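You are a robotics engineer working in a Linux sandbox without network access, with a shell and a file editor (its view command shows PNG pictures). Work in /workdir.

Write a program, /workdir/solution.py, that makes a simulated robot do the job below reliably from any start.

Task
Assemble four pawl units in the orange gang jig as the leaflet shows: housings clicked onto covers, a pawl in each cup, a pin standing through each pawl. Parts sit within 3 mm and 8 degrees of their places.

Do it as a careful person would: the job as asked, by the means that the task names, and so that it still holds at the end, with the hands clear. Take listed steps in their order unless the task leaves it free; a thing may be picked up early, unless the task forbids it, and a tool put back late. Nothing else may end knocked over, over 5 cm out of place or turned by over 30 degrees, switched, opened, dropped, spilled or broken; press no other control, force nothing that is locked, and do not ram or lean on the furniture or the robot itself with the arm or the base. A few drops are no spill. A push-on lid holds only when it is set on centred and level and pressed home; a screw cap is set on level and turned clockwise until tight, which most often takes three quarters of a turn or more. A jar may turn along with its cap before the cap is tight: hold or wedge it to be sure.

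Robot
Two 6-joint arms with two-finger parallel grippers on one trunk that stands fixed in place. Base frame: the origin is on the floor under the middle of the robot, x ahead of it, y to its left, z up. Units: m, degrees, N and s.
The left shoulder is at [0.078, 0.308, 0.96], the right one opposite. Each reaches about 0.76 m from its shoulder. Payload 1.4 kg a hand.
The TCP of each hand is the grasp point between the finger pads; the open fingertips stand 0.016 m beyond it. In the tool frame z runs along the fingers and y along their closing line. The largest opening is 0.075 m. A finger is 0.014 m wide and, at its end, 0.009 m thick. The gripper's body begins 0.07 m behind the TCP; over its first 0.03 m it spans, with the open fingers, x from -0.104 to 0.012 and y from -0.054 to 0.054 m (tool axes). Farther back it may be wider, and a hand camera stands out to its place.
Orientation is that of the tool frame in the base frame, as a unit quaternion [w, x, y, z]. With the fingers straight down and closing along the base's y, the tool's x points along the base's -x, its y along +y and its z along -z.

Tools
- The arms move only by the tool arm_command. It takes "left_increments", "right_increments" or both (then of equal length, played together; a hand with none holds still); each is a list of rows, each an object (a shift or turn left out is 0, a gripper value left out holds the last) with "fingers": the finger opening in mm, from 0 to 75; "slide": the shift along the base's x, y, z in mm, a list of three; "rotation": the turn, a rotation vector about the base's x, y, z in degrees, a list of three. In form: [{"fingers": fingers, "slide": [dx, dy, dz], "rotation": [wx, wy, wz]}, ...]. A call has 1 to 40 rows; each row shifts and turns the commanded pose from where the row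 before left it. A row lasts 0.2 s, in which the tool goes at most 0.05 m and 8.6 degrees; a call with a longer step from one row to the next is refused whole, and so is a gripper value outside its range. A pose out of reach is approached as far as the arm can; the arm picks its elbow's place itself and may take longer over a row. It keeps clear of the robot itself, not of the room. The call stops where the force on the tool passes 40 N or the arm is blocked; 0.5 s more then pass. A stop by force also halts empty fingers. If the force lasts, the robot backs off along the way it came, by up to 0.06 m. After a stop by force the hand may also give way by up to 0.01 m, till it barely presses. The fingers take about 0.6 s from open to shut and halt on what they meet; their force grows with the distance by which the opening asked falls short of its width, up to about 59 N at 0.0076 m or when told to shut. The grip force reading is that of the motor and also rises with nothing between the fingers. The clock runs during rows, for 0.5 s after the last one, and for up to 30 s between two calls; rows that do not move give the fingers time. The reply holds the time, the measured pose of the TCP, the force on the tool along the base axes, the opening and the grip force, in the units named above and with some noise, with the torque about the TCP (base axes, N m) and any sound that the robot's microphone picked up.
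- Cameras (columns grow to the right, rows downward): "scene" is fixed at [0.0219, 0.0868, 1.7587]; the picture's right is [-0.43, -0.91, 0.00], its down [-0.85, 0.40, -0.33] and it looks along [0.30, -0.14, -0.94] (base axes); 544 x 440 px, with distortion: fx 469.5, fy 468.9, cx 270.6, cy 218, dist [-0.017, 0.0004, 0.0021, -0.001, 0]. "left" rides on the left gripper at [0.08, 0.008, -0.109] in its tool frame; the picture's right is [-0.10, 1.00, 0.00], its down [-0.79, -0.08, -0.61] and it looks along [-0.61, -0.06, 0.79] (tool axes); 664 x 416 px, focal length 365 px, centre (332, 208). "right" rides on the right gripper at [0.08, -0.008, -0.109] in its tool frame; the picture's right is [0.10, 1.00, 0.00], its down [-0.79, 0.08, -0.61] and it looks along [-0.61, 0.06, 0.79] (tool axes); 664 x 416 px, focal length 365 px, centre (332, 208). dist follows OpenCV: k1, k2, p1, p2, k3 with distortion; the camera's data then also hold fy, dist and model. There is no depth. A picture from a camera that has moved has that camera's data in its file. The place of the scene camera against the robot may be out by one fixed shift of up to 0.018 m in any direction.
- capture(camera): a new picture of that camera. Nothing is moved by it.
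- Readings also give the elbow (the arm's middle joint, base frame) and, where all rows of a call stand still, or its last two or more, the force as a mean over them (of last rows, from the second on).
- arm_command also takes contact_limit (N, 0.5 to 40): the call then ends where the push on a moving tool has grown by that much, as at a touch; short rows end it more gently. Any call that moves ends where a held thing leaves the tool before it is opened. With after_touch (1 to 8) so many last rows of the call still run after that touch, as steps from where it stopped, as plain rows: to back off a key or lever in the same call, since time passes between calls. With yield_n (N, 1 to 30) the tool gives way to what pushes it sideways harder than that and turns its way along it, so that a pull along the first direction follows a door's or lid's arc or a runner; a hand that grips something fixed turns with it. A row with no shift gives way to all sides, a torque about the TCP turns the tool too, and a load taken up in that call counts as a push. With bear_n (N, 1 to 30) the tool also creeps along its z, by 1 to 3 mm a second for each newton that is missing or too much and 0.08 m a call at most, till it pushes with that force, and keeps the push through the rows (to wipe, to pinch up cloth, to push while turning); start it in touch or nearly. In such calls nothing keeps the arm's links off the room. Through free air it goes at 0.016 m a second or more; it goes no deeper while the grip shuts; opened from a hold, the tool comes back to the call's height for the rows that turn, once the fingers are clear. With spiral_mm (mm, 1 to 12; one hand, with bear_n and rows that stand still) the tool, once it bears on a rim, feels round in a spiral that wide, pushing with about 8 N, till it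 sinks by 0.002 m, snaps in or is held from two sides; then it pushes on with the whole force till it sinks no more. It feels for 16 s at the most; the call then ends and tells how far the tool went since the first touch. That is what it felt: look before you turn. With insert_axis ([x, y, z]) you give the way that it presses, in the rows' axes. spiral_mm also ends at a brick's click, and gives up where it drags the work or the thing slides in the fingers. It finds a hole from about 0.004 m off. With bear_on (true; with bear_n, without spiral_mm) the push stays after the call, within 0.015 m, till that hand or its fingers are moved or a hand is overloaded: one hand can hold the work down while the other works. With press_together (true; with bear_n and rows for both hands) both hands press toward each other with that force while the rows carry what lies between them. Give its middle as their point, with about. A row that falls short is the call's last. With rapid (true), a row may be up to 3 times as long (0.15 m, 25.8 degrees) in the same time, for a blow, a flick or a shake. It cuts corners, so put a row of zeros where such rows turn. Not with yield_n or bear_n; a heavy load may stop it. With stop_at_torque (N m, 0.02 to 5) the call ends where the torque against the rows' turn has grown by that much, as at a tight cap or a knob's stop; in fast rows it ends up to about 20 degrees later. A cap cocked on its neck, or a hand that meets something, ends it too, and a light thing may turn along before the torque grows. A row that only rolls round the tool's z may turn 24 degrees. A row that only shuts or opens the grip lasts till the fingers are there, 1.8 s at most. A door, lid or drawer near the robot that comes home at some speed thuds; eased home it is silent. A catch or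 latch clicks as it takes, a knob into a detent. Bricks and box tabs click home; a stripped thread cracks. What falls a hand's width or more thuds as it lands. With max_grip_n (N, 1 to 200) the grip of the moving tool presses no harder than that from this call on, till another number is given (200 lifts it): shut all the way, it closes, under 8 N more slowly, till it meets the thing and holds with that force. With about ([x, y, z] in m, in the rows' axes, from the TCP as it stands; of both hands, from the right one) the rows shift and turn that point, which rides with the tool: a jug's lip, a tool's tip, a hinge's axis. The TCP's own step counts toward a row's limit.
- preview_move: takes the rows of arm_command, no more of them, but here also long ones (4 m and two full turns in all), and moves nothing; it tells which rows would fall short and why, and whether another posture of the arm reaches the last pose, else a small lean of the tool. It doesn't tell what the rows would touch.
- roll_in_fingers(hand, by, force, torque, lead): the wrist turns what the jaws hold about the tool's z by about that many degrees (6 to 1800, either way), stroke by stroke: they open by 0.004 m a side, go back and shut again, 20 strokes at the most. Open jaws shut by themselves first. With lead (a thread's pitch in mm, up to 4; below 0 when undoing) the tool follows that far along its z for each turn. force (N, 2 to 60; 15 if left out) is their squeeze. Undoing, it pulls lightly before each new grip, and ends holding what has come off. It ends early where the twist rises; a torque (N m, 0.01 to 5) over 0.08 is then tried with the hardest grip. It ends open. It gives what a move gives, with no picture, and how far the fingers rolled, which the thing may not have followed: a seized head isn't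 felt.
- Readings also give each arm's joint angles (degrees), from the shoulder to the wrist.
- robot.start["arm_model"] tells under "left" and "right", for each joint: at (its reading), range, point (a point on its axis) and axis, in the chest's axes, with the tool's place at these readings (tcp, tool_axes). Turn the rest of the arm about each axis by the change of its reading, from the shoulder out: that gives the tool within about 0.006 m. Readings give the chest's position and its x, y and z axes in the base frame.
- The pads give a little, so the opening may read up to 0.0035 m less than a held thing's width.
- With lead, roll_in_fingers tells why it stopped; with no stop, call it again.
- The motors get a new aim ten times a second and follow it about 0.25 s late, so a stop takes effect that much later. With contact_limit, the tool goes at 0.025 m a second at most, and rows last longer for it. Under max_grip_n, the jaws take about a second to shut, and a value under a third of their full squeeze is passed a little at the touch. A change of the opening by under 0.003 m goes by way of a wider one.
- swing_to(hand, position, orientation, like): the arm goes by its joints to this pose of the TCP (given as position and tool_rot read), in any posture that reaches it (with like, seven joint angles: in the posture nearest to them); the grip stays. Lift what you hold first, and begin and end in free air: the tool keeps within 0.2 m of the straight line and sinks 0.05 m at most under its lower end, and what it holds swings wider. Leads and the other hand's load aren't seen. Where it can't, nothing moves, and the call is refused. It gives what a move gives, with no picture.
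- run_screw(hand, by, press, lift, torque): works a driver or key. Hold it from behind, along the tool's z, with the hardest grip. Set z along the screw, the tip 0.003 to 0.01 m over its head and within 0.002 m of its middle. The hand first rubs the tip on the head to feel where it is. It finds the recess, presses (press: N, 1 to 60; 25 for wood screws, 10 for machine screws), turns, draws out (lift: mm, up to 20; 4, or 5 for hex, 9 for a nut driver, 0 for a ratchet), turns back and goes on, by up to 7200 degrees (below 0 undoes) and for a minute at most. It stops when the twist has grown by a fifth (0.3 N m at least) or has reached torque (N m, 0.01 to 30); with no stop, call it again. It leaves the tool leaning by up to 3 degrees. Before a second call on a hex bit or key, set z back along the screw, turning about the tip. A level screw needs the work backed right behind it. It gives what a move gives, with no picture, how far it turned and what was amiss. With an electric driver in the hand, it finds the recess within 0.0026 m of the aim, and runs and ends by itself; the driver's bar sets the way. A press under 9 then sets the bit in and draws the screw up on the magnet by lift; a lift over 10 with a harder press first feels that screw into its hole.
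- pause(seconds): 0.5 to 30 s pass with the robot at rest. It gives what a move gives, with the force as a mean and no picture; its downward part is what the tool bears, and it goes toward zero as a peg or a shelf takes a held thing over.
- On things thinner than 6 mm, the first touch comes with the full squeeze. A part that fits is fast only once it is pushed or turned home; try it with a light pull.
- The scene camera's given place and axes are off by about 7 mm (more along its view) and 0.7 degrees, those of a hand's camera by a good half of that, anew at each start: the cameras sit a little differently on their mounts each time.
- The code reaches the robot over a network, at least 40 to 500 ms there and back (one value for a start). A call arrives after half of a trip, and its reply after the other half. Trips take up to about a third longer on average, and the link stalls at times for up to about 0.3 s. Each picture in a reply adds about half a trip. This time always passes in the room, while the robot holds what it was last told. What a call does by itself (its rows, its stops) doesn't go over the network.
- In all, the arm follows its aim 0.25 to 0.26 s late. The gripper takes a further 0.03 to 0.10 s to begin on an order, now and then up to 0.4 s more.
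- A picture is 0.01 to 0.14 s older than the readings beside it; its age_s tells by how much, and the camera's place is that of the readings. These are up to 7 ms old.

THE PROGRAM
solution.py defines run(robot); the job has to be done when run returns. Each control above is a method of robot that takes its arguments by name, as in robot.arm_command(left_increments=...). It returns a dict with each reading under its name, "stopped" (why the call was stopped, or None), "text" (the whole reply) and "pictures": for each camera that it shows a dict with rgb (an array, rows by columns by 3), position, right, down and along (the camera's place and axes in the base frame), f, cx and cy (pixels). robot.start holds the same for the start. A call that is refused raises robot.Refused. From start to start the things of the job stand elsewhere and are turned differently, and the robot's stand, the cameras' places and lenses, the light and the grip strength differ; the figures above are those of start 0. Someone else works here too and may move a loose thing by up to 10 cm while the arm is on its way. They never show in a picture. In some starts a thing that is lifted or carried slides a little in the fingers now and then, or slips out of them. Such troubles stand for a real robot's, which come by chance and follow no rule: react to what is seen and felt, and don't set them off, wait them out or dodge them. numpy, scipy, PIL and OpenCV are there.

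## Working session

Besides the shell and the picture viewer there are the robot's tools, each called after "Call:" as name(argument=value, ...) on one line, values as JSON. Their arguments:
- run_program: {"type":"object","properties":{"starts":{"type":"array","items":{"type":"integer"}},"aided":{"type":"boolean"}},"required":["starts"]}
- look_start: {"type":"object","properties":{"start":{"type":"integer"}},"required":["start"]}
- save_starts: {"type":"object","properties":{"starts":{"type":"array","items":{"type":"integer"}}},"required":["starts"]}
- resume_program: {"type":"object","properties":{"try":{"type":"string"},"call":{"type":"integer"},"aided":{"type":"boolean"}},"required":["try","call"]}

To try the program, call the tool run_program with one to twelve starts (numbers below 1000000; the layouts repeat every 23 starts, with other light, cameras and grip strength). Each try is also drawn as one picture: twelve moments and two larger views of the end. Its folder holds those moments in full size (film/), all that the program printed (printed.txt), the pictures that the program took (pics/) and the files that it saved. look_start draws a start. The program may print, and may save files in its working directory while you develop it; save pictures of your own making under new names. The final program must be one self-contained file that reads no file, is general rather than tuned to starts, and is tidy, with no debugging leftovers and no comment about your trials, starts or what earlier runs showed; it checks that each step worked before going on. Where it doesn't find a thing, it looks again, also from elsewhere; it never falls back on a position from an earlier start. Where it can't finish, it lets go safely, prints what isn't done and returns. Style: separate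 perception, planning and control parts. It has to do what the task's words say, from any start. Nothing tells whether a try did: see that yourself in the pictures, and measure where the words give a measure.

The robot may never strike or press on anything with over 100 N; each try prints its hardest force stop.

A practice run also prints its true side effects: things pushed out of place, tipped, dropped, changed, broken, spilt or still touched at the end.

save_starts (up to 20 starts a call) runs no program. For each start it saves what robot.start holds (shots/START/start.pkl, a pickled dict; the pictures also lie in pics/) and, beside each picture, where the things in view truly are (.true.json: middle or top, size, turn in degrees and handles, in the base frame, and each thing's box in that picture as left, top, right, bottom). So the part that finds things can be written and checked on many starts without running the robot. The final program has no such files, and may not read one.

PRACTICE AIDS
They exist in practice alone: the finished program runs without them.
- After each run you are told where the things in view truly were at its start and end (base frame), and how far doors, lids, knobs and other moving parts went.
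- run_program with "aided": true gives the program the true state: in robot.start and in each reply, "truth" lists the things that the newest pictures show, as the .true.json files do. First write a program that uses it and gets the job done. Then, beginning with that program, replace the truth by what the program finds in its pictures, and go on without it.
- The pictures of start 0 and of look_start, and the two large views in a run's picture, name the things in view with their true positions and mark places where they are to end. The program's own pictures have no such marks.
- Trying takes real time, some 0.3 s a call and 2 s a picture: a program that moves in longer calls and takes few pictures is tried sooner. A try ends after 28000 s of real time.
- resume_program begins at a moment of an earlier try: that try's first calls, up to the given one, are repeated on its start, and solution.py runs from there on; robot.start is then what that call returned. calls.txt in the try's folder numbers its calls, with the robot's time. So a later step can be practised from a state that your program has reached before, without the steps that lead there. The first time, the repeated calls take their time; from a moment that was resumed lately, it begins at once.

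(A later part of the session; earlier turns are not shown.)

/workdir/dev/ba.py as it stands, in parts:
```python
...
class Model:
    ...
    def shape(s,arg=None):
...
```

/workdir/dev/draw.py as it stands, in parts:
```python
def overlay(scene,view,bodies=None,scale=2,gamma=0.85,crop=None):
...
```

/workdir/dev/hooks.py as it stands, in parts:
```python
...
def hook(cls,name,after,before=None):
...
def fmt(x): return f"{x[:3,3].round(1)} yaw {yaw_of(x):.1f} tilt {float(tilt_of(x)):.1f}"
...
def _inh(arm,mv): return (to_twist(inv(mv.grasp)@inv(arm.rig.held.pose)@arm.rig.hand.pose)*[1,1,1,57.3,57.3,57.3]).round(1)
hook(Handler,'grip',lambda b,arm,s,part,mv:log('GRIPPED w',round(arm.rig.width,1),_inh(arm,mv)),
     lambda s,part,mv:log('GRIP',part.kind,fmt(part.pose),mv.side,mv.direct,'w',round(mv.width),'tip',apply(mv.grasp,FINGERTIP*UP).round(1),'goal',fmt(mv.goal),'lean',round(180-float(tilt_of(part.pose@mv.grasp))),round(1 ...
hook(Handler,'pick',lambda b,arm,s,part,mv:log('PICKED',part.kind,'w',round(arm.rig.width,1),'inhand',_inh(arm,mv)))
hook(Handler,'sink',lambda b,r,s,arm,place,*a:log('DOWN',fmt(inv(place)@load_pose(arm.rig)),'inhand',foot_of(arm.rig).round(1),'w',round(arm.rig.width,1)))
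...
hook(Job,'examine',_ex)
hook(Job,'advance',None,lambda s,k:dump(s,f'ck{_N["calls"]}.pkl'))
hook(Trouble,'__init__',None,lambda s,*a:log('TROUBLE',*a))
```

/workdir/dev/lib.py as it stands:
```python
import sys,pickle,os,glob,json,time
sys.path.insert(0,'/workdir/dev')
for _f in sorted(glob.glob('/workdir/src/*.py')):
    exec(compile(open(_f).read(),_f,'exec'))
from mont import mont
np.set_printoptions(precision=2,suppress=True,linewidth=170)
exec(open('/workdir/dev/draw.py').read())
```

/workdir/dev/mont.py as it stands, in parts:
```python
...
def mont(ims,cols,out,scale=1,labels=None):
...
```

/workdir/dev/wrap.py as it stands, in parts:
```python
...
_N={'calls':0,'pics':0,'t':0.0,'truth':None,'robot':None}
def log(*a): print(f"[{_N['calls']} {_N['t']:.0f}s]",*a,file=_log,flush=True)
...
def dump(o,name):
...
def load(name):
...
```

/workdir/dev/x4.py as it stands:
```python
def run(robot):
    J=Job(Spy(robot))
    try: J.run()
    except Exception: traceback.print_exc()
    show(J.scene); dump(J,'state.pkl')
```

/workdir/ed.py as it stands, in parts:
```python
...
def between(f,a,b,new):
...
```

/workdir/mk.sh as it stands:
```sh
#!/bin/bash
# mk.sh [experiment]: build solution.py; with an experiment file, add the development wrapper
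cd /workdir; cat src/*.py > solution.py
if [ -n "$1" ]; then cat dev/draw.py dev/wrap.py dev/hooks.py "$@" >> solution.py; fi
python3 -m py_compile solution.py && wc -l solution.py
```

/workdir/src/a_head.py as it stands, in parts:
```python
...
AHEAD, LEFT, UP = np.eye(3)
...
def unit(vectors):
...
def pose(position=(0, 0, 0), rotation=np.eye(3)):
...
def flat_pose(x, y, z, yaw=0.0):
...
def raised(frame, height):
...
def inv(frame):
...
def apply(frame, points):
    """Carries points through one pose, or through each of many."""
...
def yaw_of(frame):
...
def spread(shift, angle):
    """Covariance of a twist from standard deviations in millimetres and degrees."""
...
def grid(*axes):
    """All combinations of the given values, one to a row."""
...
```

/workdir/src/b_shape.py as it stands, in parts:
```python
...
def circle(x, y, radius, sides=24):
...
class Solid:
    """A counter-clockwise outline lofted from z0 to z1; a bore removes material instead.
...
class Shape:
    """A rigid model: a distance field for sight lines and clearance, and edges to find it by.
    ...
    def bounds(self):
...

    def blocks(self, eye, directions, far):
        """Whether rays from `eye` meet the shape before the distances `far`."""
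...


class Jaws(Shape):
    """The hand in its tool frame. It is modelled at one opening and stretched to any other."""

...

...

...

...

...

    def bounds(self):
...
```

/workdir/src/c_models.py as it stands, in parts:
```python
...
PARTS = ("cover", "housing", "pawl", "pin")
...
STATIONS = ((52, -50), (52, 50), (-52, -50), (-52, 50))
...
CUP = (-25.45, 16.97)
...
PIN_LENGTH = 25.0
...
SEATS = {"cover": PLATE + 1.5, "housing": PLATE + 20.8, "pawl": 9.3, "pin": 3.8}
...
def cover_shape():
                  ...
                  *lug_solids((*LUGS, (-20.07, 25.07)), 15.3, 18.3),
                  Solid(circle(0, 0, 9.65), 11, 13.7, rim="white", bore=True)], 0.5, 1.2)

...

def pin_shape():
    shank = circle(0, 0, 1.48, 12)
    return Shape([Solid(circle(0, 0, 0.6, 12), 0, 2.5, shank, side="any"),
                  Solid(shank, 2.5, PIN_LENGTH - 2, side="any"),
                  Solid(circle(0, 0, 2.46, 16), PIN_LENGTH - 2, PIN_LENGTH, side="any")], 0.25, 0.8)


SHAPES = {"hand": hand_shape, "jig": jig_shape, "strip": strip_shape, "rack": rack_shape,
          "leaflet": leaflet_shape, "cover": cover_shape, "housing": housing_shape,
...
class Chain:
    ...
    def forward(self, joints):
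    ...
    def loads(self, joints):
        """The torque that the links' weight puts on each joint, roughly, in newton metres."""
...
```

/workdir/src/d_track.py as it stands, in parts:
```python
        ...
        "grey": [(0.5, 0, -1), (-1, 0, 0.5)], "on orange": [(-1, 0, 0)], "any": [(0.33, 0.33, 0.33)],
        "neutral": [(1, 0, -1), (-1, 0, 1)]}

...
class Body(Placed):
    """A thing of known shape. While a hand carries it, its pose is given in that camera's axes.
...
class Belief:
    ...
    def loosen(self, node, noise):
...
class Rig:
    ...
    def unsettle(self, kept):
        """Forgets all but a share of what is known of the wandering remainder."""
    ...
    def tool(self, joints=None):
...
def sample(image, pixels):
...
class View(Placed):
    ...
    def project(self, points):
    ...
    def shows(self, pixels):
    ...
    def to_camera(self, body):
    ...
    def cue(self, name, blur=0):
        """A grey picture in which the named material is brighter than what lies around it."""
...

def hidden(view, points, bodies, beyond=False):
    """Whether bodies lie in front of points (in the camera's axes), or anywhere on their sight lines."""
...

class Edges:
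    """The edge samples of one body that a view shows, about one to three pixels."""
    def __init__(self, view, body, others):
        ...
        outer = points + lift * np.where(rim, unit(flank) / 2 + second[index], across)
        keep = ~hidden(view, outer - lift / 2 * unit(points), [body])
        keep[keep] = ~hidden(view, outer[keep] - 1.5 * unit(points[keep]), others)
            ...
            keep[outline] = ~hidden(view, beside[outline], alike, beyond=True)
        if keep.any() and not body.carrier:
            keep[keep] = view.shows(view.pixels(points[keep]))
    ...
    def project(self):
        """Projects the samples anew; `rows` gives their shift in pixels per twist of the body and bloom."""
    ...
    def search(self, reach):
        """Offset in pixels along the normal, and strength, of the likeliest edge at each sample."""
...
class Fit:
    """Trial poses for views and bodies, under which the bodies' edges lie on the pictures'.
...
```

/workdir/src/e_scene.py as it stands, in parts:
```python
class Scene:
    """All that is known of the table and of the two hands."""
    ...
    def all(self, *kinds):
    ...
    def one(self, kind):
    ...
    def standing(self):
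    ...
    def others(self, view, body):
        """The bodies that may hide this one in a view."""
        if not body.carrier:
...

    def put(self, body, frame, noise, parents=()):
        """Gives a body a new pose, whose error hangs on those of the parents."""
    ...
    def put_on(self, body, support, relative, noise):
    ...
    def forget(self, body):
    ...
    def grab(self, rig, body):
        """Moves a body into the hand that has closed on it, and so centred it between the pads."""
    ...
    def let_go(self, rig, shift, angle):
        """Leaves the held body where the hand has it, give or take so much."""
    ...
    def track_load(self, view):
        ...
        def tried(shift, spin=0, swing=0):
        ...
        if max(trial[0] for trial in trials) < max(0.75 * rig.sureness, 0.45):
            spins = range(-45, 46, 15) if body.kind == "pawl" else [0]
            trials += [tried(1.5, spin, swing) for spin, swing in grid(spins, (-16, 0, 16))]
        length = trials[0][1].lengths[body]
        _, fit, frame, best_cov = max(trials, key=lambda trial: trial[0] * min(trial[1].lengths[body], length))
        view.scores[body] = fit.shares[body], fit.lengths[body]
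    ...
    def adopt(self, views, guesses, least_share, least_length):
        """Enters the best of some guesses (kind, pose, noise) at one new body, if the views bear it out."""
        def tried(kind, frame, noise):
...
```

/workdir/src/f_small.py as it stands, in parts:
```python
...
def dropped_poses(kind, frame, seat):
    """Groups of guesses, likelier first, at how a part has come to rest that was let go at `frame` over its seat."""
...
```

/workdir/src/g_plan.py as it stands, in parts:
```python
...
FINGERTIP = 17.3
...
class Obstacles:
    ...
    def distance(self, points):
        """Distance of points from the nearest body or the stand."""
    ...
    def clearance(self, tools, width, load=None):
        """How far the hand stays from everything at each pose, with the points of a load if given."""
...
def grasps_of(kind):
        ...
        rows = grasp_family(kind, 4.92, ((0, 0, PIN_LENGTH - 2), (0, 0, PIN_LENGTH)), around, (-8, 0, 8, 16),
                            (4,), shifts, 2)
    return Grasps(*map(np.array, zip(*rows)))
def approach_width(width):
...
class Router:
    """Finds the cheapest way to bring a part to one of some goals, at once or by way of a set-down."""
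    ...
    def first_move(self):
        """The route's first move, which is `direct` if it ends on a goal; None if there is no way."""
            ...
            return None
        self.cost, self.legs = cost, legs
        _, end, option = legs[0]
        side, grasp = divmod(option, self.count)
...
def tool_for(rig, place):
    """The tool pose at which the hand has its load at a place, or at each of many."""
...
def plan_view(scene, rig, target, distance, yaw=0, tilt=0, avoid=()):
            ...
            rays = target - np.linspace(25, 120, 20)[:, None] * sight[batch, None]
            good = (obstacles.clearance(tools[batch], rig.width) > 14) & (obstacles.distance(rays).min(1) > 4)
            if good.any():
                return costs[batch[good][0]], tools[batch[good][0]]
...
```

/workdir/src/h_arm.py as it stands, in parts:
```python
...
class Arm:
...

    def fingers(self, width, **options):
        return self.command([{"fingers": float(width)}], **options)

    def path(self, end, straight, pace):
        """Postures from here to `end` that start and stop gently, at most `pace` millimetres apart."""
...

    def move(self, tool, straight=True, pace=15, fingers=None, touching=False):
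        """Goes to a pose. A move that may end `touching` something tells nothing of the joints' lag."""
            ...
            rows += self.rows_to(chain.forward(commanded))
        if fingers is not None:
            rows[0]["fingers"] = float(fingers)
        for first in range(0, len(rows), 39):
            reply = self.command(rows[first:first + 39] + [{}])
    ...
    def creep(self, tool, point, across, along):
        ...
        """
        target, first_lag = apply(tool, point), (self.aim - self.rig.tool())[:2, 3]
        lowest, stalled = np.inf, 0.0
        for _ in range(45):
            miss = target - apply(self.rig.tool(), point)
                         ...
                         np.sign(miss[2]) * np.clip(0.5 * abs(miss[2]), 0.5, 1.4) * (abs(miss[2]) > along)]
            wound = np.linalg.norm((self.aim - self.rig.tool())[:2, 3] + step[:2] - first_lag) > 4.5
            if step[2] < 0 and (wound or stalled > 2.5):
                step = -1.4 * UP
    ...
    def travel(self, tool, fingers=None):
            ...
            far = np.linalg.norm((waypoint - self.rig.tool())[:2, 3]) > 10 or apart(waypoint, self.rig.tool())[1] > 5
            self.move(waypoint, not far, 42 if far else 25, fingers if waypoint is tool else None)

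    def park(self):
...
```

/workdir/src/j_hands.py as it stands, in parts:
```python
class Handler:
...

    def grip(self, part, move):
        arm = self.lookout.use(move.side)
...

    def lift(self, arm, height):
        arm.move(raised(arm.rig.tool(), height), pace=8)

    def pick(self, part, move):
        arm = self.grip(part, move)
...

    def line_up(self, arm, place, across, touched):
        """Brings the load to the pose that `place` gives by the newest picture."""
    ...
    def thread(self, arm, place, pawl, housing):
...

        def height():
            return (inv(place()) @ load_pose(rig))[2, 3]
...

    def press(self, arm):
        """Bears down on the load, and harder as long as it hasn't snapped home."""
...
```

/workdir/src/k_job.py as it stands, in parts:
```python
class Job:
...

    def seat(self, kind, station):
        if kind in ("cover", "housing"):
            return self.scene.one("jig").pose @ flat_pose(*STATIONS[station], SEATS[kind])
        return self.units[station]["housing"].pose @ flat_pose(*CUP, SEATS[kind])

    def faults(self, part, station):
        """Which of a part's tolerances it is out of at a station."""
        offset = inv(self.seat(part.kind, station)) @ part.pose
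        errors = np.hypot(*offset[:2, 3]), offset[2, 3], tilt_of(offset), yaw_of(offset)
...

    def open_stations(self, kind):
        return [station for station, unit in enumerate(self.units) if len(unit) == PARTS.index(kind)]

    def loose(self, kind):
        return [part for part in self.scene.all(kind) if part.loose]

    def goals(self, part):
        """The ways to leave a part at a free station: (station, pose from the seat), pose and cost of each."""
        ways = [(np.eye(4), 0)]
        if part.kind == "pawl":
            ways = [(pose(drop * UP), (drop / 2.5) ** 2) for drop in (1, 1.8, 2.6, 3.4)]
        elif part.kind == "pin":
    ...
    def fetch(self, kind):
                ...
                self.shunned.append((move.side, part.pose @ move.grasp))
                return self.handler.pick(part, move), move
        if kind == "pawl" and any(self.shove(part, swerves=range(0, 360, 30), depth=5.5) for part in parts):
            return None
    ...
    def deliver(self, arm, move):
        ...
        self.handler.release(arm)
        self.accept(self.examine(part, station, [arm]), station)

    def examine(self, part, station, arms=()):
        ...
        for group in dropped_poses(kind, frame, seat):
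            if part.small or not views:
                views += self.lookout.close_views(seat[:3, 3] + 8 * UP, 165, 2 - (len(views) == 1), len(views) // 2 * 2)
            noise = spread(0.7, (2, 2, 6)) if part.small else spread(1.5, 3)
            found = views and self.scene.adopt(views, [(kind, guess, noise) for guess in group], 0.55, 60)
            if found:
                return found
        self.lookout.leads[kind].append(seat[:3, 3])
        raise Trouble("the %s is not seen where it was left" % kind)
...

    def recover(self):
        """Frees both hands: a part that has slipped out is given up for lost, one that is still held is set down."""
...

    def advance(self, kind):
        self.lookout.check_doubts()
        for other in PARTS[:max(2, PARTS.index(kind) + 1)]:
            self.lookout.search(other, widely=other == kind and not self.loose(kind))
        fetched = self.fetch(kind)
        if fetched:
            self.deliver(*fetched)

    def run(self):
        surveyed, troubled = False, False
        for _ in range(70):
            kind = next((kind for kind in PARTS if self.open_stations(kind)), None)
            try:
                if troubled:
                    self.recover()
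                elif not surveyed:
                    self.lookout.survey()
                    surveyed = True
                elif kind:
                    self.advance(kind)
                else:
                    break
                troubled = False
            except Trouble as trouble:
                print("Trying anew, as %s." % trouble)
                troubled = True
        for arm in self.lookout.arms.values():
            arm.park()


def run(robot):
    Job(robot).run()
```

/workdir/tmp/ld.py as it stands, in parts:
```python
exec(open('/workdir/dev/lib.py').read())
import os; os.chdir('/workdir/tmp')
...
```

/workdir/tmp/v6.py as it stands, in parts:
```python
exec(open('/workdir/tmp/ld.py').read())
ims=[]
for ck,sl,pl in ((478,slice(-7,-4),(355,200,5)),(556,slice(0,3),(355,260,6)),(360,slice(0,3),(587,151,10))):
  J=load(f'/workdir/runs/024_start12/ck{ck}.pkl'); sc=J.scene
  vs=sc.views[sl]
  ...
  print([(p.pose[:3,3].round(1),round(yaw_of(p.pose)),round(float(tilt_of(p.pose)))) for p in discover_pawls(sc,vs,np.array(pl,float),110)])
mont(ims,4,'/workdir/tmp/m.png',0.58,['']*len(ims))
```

```bash
cd /workdir && cat > tmp/e5.py <<'E'
import sys; sys.path.insert(0,'/workdir'); from ed import *
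between('b','    def blocks(self','class Jaws','''    def meets(self, eye, directions, far):
        """The distances at which rays from `eye` meet the shape; `far` where they don't before that."""
        with np.errstate(divide="ignore", invalid="ignore"):
            a, b = ((corner - eye) / directions for corner in self.bounds())
        reach = np.maximum(np.minimum(a, b).max(1), 0)
        leave = np.minimum(np.maximum(a, b).min(1), far)
        rays, distances = np.nonzero(leave > reach)[0], far.copy()
        while len(rays):
            steps = np.minimum(reach[rays] + np.arange(6)[:, None] * self.voxel, leave[rays])
            free = self.distance(eye + steps[..., None] * directions[rays])
            distances[rays] = np.where(free == 0, steps, far[rays]).min(0)
            reach[rays] = steps[-1] + np.maximum(free[-1] - self.voxel, self.voxel)
            rays = rays[(free > 0).all(0) & (reach[rays] < leave[rays])]
        return distances


''')
between('d','def hidden(view','class Edges','''def first_met(view, points, bodies, beyond=False):
    """The number of the first body on the sight line to each point (in the camera's axes), or past it; else -1."""
    rays, met = unit(points), np.full(len(points), -1)
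    far = np.linalg.norm(points, axis=1) + 500 * beyond
    for number, body in enumerate(bodies):
        frame = view.to_camera(body)
        middle, back = apply(frame, body.shape.middle), inv(frame)
        near = np.nonzero(middle @ middle - (rays @ middle) ** 2 < body.shape.radius ** 2)[0]
        if len(near):
            distances = body.shape.meets(back[:3, 3], rays[near] @ back[:3, :3].T, far[near])
            met[near[distances < far[near]]], far[near] = number, distances
    return met


''')
between('d','        keep = ~hidden(view, outer','        if keep.any() and','''        keep = first_met(view, outer - lift / 2 * unit(points), [body]) < 0
        keep[keep] = first_met(view, outer[keep] - 1.5 * unit(points[keep]), others) < 0
        if shape.shade:
            beside, outline = points + np.maximum(1.5 * lift, 0.004 * points[:, 2:]) * across, keep & ~rim[:, 0]
            unlike = np.array([other.shape.shade != shape.shade for other in (body, *others)] + [True])
            keep[outline] = unlike[first_met(view, beside[outline], (body, *others), beyond=True)]
''')
sub('d','''"neutral": [(1, 0, -1), (-1, 0, 1)]}''','''"neutral": [(1, 0, -1), (-1, 0, 1)], "pale": [(1, 0, 0), (0, 0, 1)]}''')
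between('e','        """The bodies that may hide','    def put(self','''        """The bodies that may hide this one in a view, or show behind it."""
        carried = (view.rig.hand, view.rig.held) if body.carrier else ()
        return [other for other in (*carried, *self.standing()) if other not in (body, None) and other.kind != "leaflet"]

''')
between('c','def pin_shape','SHAPES =','''def pin_shape():
    shank = circle(0, 0, 1.48, 12)
    return Shape([Solid(circle(0, 0, 0.6, 12), 0, 2.5, shank, side="pale"),
                  Solid(shank, 2.5, PIN_LENGTH - 2, side="pale"),
                  Solid(circle(0, 0, 2.46, 16), PIN_LENGTH - 2, PIN_LENGTH, side="pale")], 0.25, 0.8, "pale")


''')
sub('c','''13.7, rim="white", bore=True)], 0.5, 1.2)''','''13.7, rim="white", bore=True)], 0.5, 1.2, "pale")''')
E
python3 tmp/e5.py
cat > tmp/v7.py <<'E'
exec(open('/workdir/tmp/ld.py').read())
ims=[]
J=load(f'/workdir/runs/024_start12/ck900.pkl'); sc=J.scene; grow(sc)
print([v.pose[:3,3].round() for v in sc.views])
pin=Body('pin',None); sc.put_on(pin,sc.one('rack'),flat_pose(0,22,8),spread(0.3,(1.5,1.5,0)))
for i in (1,2,3,5):
    v=sc.views[i]; f=Fit(sc,[v],[pin]); print(i,f.shares[pin],f.lengths[pin]); c=v.project(pin.middle).astype(int)
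    cr=(c[0]-40,c[0]+40,max(0,c[1]-40),max(0,c[1]-40)+80)
    ims+=[overlay(sc,v,[],4,0.8,cr),overlay(sc,v,[pin],4,0.8,cr),cv2.resize(cv2.cvtColor(v.cue('pale')[cr[2]:cr[3],cr[0]:cr[1]].astype(np.uint8),8),(320,320),interpolation=2)]
mont(ims,6,'/workdir/tmp/m.png',0.8,['']*len(ims))
E
python3 tmp/v7.py
```

```text
[array([ 605., -160.,  193.]), array([ 606., -159.,  177.]), array([ 607., -160.,  167.]), array([ 607., -160.,  165.]), array([ 606., -159.,  164.]), array([ 605., -159.,  197.]), array([ 598., -156.,  209.]), array([ 562., -129.,  209.]), array([ 561., -129.,  214.]), array([420., -96., 241.]), array([422., -96., 220.]), array([422., -96., 219.]), array([423., -95., 209.]), array([422., -96., 198.]), array([422., -97., 230.]), array([321., -68., 236.])]
1 0.7247719828616344 56.719730557877305
2 0.6993911702626573 59.80310694840176
3 0.7471064343385163 58.4722173479218
5 0.0 36.98061935772093
```

View /workdir/tmp/m.png

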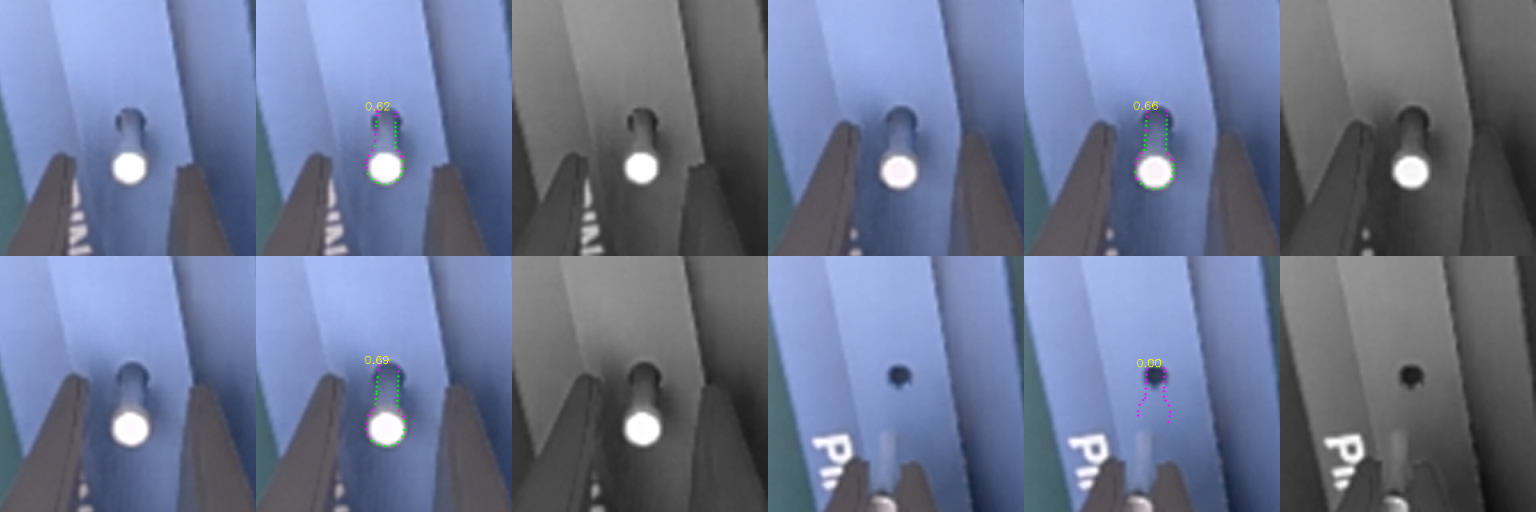

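```bash
cd /workdir && cat > tmp/v8.py <<'E'
exec(open('/workdir/tmp/ld.py').read())
ims=[]
for ck,idx,sts in ((768,(-2,-1),(3,)),(900,(-2,-1),(2,)),(1113,(-2,-1),(0,)),(1113,(-9,-8,-2,-1),(2,3))):
  J=load(f'/workdir/runs/024_start12/ck{ck}.pkl'); sc=J.scene; grow(sc)
  for st in sts:
    pin,pawl=J.units[st]['pin'],J.units[st]['pawl']
    sc.put_on(pin,J.units[st]['housing'],flat_pose(*CUP,SEATS['pin']),spread(0.5,(2,2,0)))
    for i in idx:
        v=sc.views[i]; c=v.project(pin.middle).astype(int)
        if not v.shows(c): continue
        f=Fit(sc,[v],[pin])
        ax=sample(v.cue('pale'),v.project(apply(pin.pose,np.outer(np.arange(15.5,20,0.5),UP)))[None])[0]
        print(ck,st,i,round(f.shares[pin],2),round(f.lengths[pin]),'angle',round(np.degrees(np.arccos(unit(v.pose[:3,3]-pin.middle)[2]))),ax.round())
        x0,y0=max(0,c[0]-32),max(0,c[1]-32); cr=(x0,x0+64,y0,y0+64)
        ims+=[cv2.resize(overlay(sc,v,b,4,0.8,cr),(256,256)) for b in ([],[pin])]
mont(ims,6,'/workdir/tmp/m.png',1,['']*len(ims))
E
python3 tmp/v8.py
```

```text
768 3 -2 0.42 34 angle 7 [67. 66. 64. 63. 61. 59. 57. 56. 54.]
768 3 -1 0.43 26 angle 22 [65. 63. 60. 58. 55. 51. 46. 47. 47.]
900 2 -2 0.95 20 angle 22 [113. 123. 135. 150. 166. 179. 190. 202. 209.]
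900 2 -1 0.92 35 angle 12 [255. 255. 255. 255. 255. 255. 255. 255. 255.]
1113 0 -2 0.48 32 angle 8 [196. 195. 194. 193. 190. 187. 184. 182. 179.]
1113 0 -1 0.82 17 angle 22 [154. 201. 234. 232. 231. 230. 228. 233. 245.]
```

View /workdir/tmp/m.png

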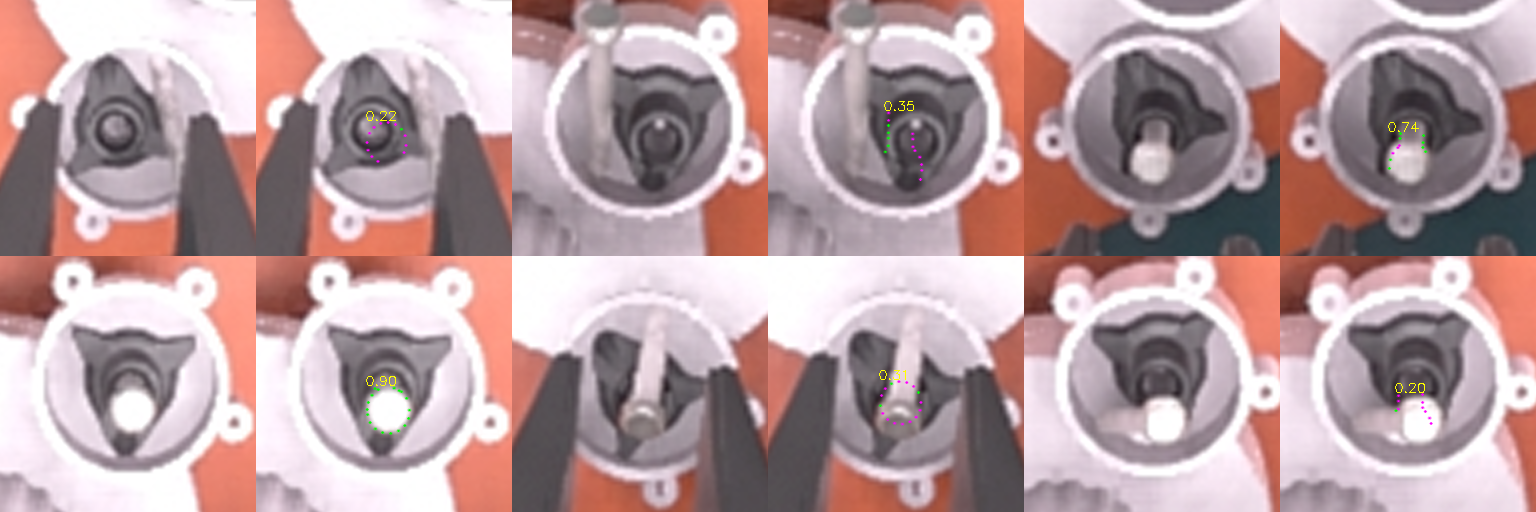

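```bash
cd /workdir && cat > tmp/e5.py <<'E'
import sys; sys.path.insert(0,'/workdir'); from ed import *
between('h','    def fingers(self','    def path(','''    def eased(self):
        """The commanded pose that leaves each joint where it is, in the middle of its friction."""
        chain, joints = self.rig.chain, self.rig.joints
        return chain.forward(joints + self.lag.predict(np.c_[np.ones(6), chain.loads(joints), np.zeros(6)]))

    def fingers(self, width, **options):
        self.command(self.rows_to(self.eased()) + [{"fingers": float(width)}], **options)

''')
sub('h','pace=15, fingers=None, touching=False):','pace=15, touching=False):')
sub('h','''        if fingers is not None:
            rows[0]["fingers"] = float(fingers)
''','')
sub('h','''42 if far else 25, fingers if waypoint is tool else None)
''','''42 if far else 25)
        if fingers is not None and abs(fingers - self.rig.width) > 1:
            self.fingers(fingers)
''')
sub('h','''        target, first_lag = apply(tool, point), (self.aim - self.rig.tool())[:2, 3]
        lowest, stalled = np.inf, 0.0
''','''        target, lowest, stalled = apply(tool, point), np.inf, 0.0
''')
sub('h','''            wound = np.linalg.norm((self.aim - self.rig.tool())[:2, 3] + step[:2] - first_lag) > 4.5
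''','''            strain = (apply(self.aim, point) - apply(self.eased(), point))[:2]
            wound = np.linalg.norm(strain + step[:2]) > max(5, np.linalg.norm(strain))
''')
sub('g','''            good = (obstacles.clearance(tools[batch], rig.width) > 14) & (obstacles.distance(rays).min(1) > 4)
''','''            room = np.min([obstacles.clearance(tools[batch], width) for width in (rig.width, 40, 75)], axis=0)
            good = (room > 14) & (obstacles.distance(rays).min(1) > 4)
''')
sub('g','''        self.cost, self.legs = cost, legs
''','')
sub('g','''                            (4,), shifts, 2)''','''                            (4.5,), shifts, 2)''')
sub('e','''            spins = range(-45, 46, 15) if body.kind == "pawl" else [0]
            trials += [tried(1.5, spin, swing) for spin, swing in grid(spins, (-16, 0, 16))]
''','''            spins = range(-45, 46, 15) if body.kind == "pawl" else [0]
            swings = [0] if body.kind == "pin" else (-16, 0, 16)
            trials += [tried(1.5, spin, swing) for spin, swing in grid(spins, swings)]
''')
between('j','    def grip(self','    def lift(self','''    def grip(self, part, move, suits=lambda rig: True):
        """Closes the hand on a part, and does so again while the grip is shallow or isn't one that `suits`."""
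        arm = self.lookout.use(move.side)
        rig, opening = arm.rig, approach_width(move.width)

        def grasp(lift=0):
            return raised(part.pose @ move.grasp, lift)

        arm.travel(grasp(self.HOVER[part.kind]), opening)
        self.confirm(arm, part)
        for last_try in (False, False, True):
            arm.move(grasp(12 if part.small else 18), pace=7)
            self.confirm(arm, part)
            arm.move(grasp(3 if part.small else 1.5), pace=7)
            arm.look()
            self.steer(arm, grasp, FINGERTIP * UP, *((1.3, 1.0) if part.small else (1.8, 1.6)))
            arm.fingers(0, max_grip_n=self.GRIP[part.kind])
            rig.unsettle(0.3)
            if abs(rig.width - move.width + 1) < (2.2 if part.small else 3.5):
                self.scene.grab(rig, part)
                arm.gripped = rig.width
                self.watch(arm)
                shortfall = (inv(move.grasp) @ tool_for(rig, np.eye(4)))[2, 3] * -1
                if last_try or shortfall < (2 if part.small else 3.5) and suits(rig):
                    return arm
                self.scene.let_go(rig, 0.5, 2)
            self.scene.belief.loosen(part, spread(0.7, 2))
            arm.fingers(opening)
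        raise Trouble("the fingers did not get hold of a %s" % part.kind)

''')
sub('j','''                shortfall = (inv(move.grasp) @ tool_for(rig, np.eye(4)))[2, 3] * -1
''','''                shortfall = -(inv(move.grasp) @ tool_for(rig, np.eye(4)))[2, 3]
''')
between('j','    def pick(self','    def line_up','''    def pick(self, part, move, suits):
        arm = self.grip(part, move, suits)
        self.lift(arm, self.HOVER[part.kind])
        self.watch(arm)
        return arm

''')
between('j','        def height():','    def press(','''        def foot():
            return (inv(place()) @ load_pose(rig))[:3, 3]

        def entered():
            return foot()[2] < mouth - 3 and np.hypot(*foot()[:2]) < 5

        for shift in self.aims(arm, len(self.SEARCH)):
            if not entered():
                self.line_up(arm, lambda: shift @ bore(mouth + 4), 0.8, touched)
                self.sink(arm, shift @ bore(mouth - 5.5), 0.8, touched)
            if entered():
                self.steer(arm, lambda: tool_for(rig, shift @ raised(place(), mouth - 6)), foot_of(rig), 0.7, 2.2,
                           touched)
                self.sink(arm, shift @ raised(place(), -0.8), 0.7, touched)
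                if foot()[2] < 2.5:
                    return True
            self.lift(arm, 4.5)
            self.watch(arm, touched, 1)
        return False

''')
sub('k','for drop in (1, 1.8, 2.6, 3.4)]','for drop in (1, 1.8, 2.6, 3.4, 4.2)]')
sub('k','''                return self.handler.pick(part, move), move
''','''                return self.handler.pick(part, move, lambda rig: not move.direct or plan_release(
                    self.scene, rig, places, costs) is not None), move
''')
sub('k','''            if part.small or not views:
                views += self.lookout.close_views(seat[:3, 3] + 8 * UP, 165, 2 - (len(views) == 1), len(views) // 2 * 2)
            noise = spread(0.7, (2, 2, 6)) if part.small else spread(1.5, 3)
            found = views and self.scene.adopt(views, [(kind, guess, noise) for guess in group], 0.55, 60)
''','''            if part.small or not views:
                count = 1 if kind == "pawl" and len(views) == 1 else 2
                views += self.lookout.close_views(seat[:3, 3] + 12 * UP, 165, count, len(views))
            noise = spread(0.7, (2, 2, 6)) if part.small else spread(1.5, 3)
            found = views and self.scene.adopt(views, [(kind, guess, noise) for guess in group],
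                                               *((0.68, 40) if kind == "pin" else (0.55, 60)))
''')
E
python3 tmp/e5.py; grep -n "blocks\|hidden(" src/*.py dev/draw.py dev/hooks.py
```

```text
(no output)
```

```bash
cd /workdir && cat > tmp/e5.py <<'E'
import sys; sys.path.insert(0,'/workdir'); from ed import *
between('k','    def seat(self','    def faults(','''    def seat(self, kind, station):
        jig = self.scene.one("jig").pose
        if kind in ("cover", "housing"):
            return jig @ flat_pose(*STATIONS[station], SEATS[kind])
        housing = self.units[station]["housing"].pose
        return housing @ flat_pose(*CUP, SEATS[kind], yaw_of(inv(housing) @ jig) / 2)

''')
between('k','    def open_stations(','    def loose(','''    def open_stations(self, kind):
        """The stations that are ready for a part of this kind."""
        return [station for station, unit in enumerate(self.units) if set(unit) == set(PARTS[:PARTS.index(kind)])]

    def crooked_stations(self):
        """The stations whose pawl sits well, but is turned wrongly."""
        return [station for station, unit in enumerate(self.units)
                if "pawl" in unit and self.faults(unit["pawl"], station)[3]]

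''')
between('k','        self.accept(self.examine(part, station, [arm]), station)','    def recover(','''        self.accept(self.examine(part, station, arm), station)

    def examine(self, part, station, arm):
        """Finds a part anew at the station where an arm has just left it, in pictures from several sides."""
        kind, frame, unit = part.kind, part.pose, self.units[station]
        self.scene.forget(part)
        unit.pop(kind, None)
        views = [self.handler.watch(arm, [body for body in unit.values() if not body.buried], 1)]
        seat = self.seat(kind, station)
        for group in dropped_poses(kind, frame, seat):
            if part.small:
                count = 1 if kind == "pawl" and len(views) == 1 else 2
                views += self.lookout.close_views(seat[:3, 3] + 12 * UP, 165, count, len(views))
            noise = spread(0.7, (2, 2, 6)) if part.small else spread(1.5, 3)
            found = self.scene.adopt(views, [(kind, guess, noise) for guess in group],
                                     *((0.68, 40) if kind == "pin" else (0.55, 60)))
            if found:
                return found
        self.lookout.leads[kind].append(seat[:3, 3])
        raise Trouble("the %s is not seen where it was left" % kind)

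    def accept(self, part, station):
        """Counts a part as fitted if it sits well; a pawl may still have to be turned."""
        if self.faults(part, station)[:3 if part.small else 4].any():
            raise Trouble("a %s does not sit well" % part.kind)
        self.units[station][part.kind], part.loose = part, False
        if part.kind == "housing":
            self.units[station]["cover"].buried = True

    def twist(self, station):
        """Turns a pawl right in its cup."""
        def righted(frame):
            return frame @ flat_pose(0, 0, 0, -yaw_of(inv(self.seat("pawl", station)) @ frame))

        pawl = self.units[station]["pawl"]
        start = raised(pawl.pose, 1)
        move = Router(self.scene, pawl, start, [righted(start)], 0, (), self.shunned).first_move()
        if not move:
            raise Trouble("a pawl cannot be turned in its cup")
        self.shunned.append((move.side, start @ move.grasp))
        arm = self.handler.grip(pawl, move)
        try:
            arm.move(tool_for(arm.rig, righted(load_pose(arm.rig))), touching=True)
        finally:
            self.handler.release(arm)
        self.accept(self.examine(pawl, station, arm), station)

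''')
between('k','    def advance(self',None,'''    def advance(self, kind):
        """Takes one step toward a part of this kind at each station; returns whether there was one to take."""
        crooked = self.crooked_stations()
        if crooked:
            self.twist(crooked[0])
        elif self.open_stations(kind):
            self.lookout.check_doubts()
            for other in PARTS[:max(2, PARTS.index(kind) + 1)]:
                self.lookout.search(other, widely=other == kind and not self.loose(kind))
            fetched = self.fetch(kind)
            if fetched:
                self.deliver(*fetched)
        else:
            return False
        return True

    def repeat(self, step, tries):
        """Repeats a step for as long as it returns true or runs into trouble, but so many times at most."""
        for _ in range(tries):
            try:
                if not step():
                    return
            except Trouble as trouble:
                print("Trouble: %s." % trouble)
                if step != self.recover:
                    self.repeat(self.recover, 3)

    def report(self):
        for station, unit in enumerate(self.units):
            missing = [kind for kind in PARTS if kind not in unit]
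            if missing:
                print("Not done: station %d lacks its %s." % (station + 1, ", ".join(missing)))
        for station in self.crooked_stations():
            print("Not done: the pawl at station %d is turned wrongly." % (station + 1))

    def run(self):
        self.repeat(self.lookout.survey, 3)
        if not self.lookout.lacks("jig", "strip", "rack"):
            for kind in PARTS:
                self.repeat(functools.partial(self.advance, kind), 24)
        for arm in self.lookout.arms.values():
            self.repeat(arm.park, 3)
        self.report()


def run(robot):
    Job(robot).run()
''')
E
python3 tmp/e5.py
python3 - <<'E'
import re
f='/workdir/dev/hooks.py'; s=open(f).read()
s=s.replace("lambda b,arm,s,part,mv:log('GRIPPED","lambda b,arm,s,part,mv,*a:log('GRIPPED").replace("lambda s,part,mv:log('GRIP'","lambda s,part,mv,*a:log('GRIP'").replace("lambda b,arm,s,part,mv:log('PICKED'","lambda b,arm,s,part,mv,*a:log('PICKED'")
s=s.replace("hook(Job,'advance',None,lambda s,k:dump(s,f'ck{_N[\"calls\"]}.pkl'))","""hook(Job,'advance',None,lambda s,k:dump(s,f'ck{_N["calls"]}.pkl') if k in('pawl','pin') or _N['calls']<60 else 0)
hook(Arm,'fingers',lambda b,r,s,w,**k:log('fingers',round(w,1),round(s.rig.width,1),'jitter',(apply(s.rig.tool(),20*UP)-b).round(1)),lambda s,w,**k:apply(s.rig.tool(),20*UP))
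hook(Handler,'press',lambda b,r,s,arm:log('PRESSED',arm.snaps-b),lambda s,arm:arm.snaps)
_ad=Scene.adopt
def _adopt(s,views,guesses,*a):
    r=_ad(s,views,guesses,*a)
    if guesses and guesses[0][0] in('pin','pawl'): log('adopt',guesses[0][0],len(views),len(guesses),r and (fmt(r.pose),np.round(views[-1].scores[r],2)))
    return r
Scene.adopt=_adopt""")
open(f,'w').write(s)
E
cat src/k_job.py | sed -n 1,30p; df -h /workdir | tail -1; du -sh runs; ls -la runs/024_start12/ck900.pkl; ./mk.sh dev/x4.py
```

```text
class Job:
    """Builds the units in the leaflet's order: all covers, all housings, all pawls, all pins."""

    # How high over its seat a part is lined up, how exactly, and how near to the seat it must then come down.
    ENTRIES = {"cover": (24, 1.4, 2.5), "housing": (17, 1.2, 4), "pawl": (9.5, 0.7, 1.8)}
    # How far a part may end from its seat: sideways and in height (mm), in tilt and in yaw (degrees).
    TOLERANCES = {"cover": (2.6, 1.8, 4, 6.5), "housing": (2.6, 1.5, 4, 6.5), "pawl": (2.7, 1.6, 7, 5),
                  "pin": (2.7, 2.6, 9, 360)}

    def __init__(self, robot):
        self.lookout = Lookout(robot)
        self.scene, self.handler = self.lookout.scene, Handler(self.lookout)
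        self.units, self.shunned = [{} for _ in STATIONS], []

    def seat(self, kind, station):
        jig = self.scene.one("jig").pose
        if kind in ("cover", "housing"):
            return jig @ flat_pose(*STATIONS[station], SEATS[kind])
        housing = self.units[station]["housing"].pose
        return housing @ flat_pose(*CUP, SEATS[kind], yaw_of(inv(housing) @ jig) / 2)

    def faults(self, part, station):
        """Which of a part's tolerances it is out of at a station."""
        offset = inv(self.seat(part.kind, station)) @ part.pose
        errors = np.hypot(*offset[:2, 3]), offset[2, 3], tilt_of(offset), yaw_of(offset)
        return np.abs(errors) > self.TOLERANCES[part.kind]

    def open_stations(self, kind):
/dev/vda        252G  3.3G   78G   4% /
1.3G	runs
-rw-r--r-- 1 agent agent 18286639 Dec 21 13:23 runs/024_start12/ck900.pkl
2524 solution.py
```

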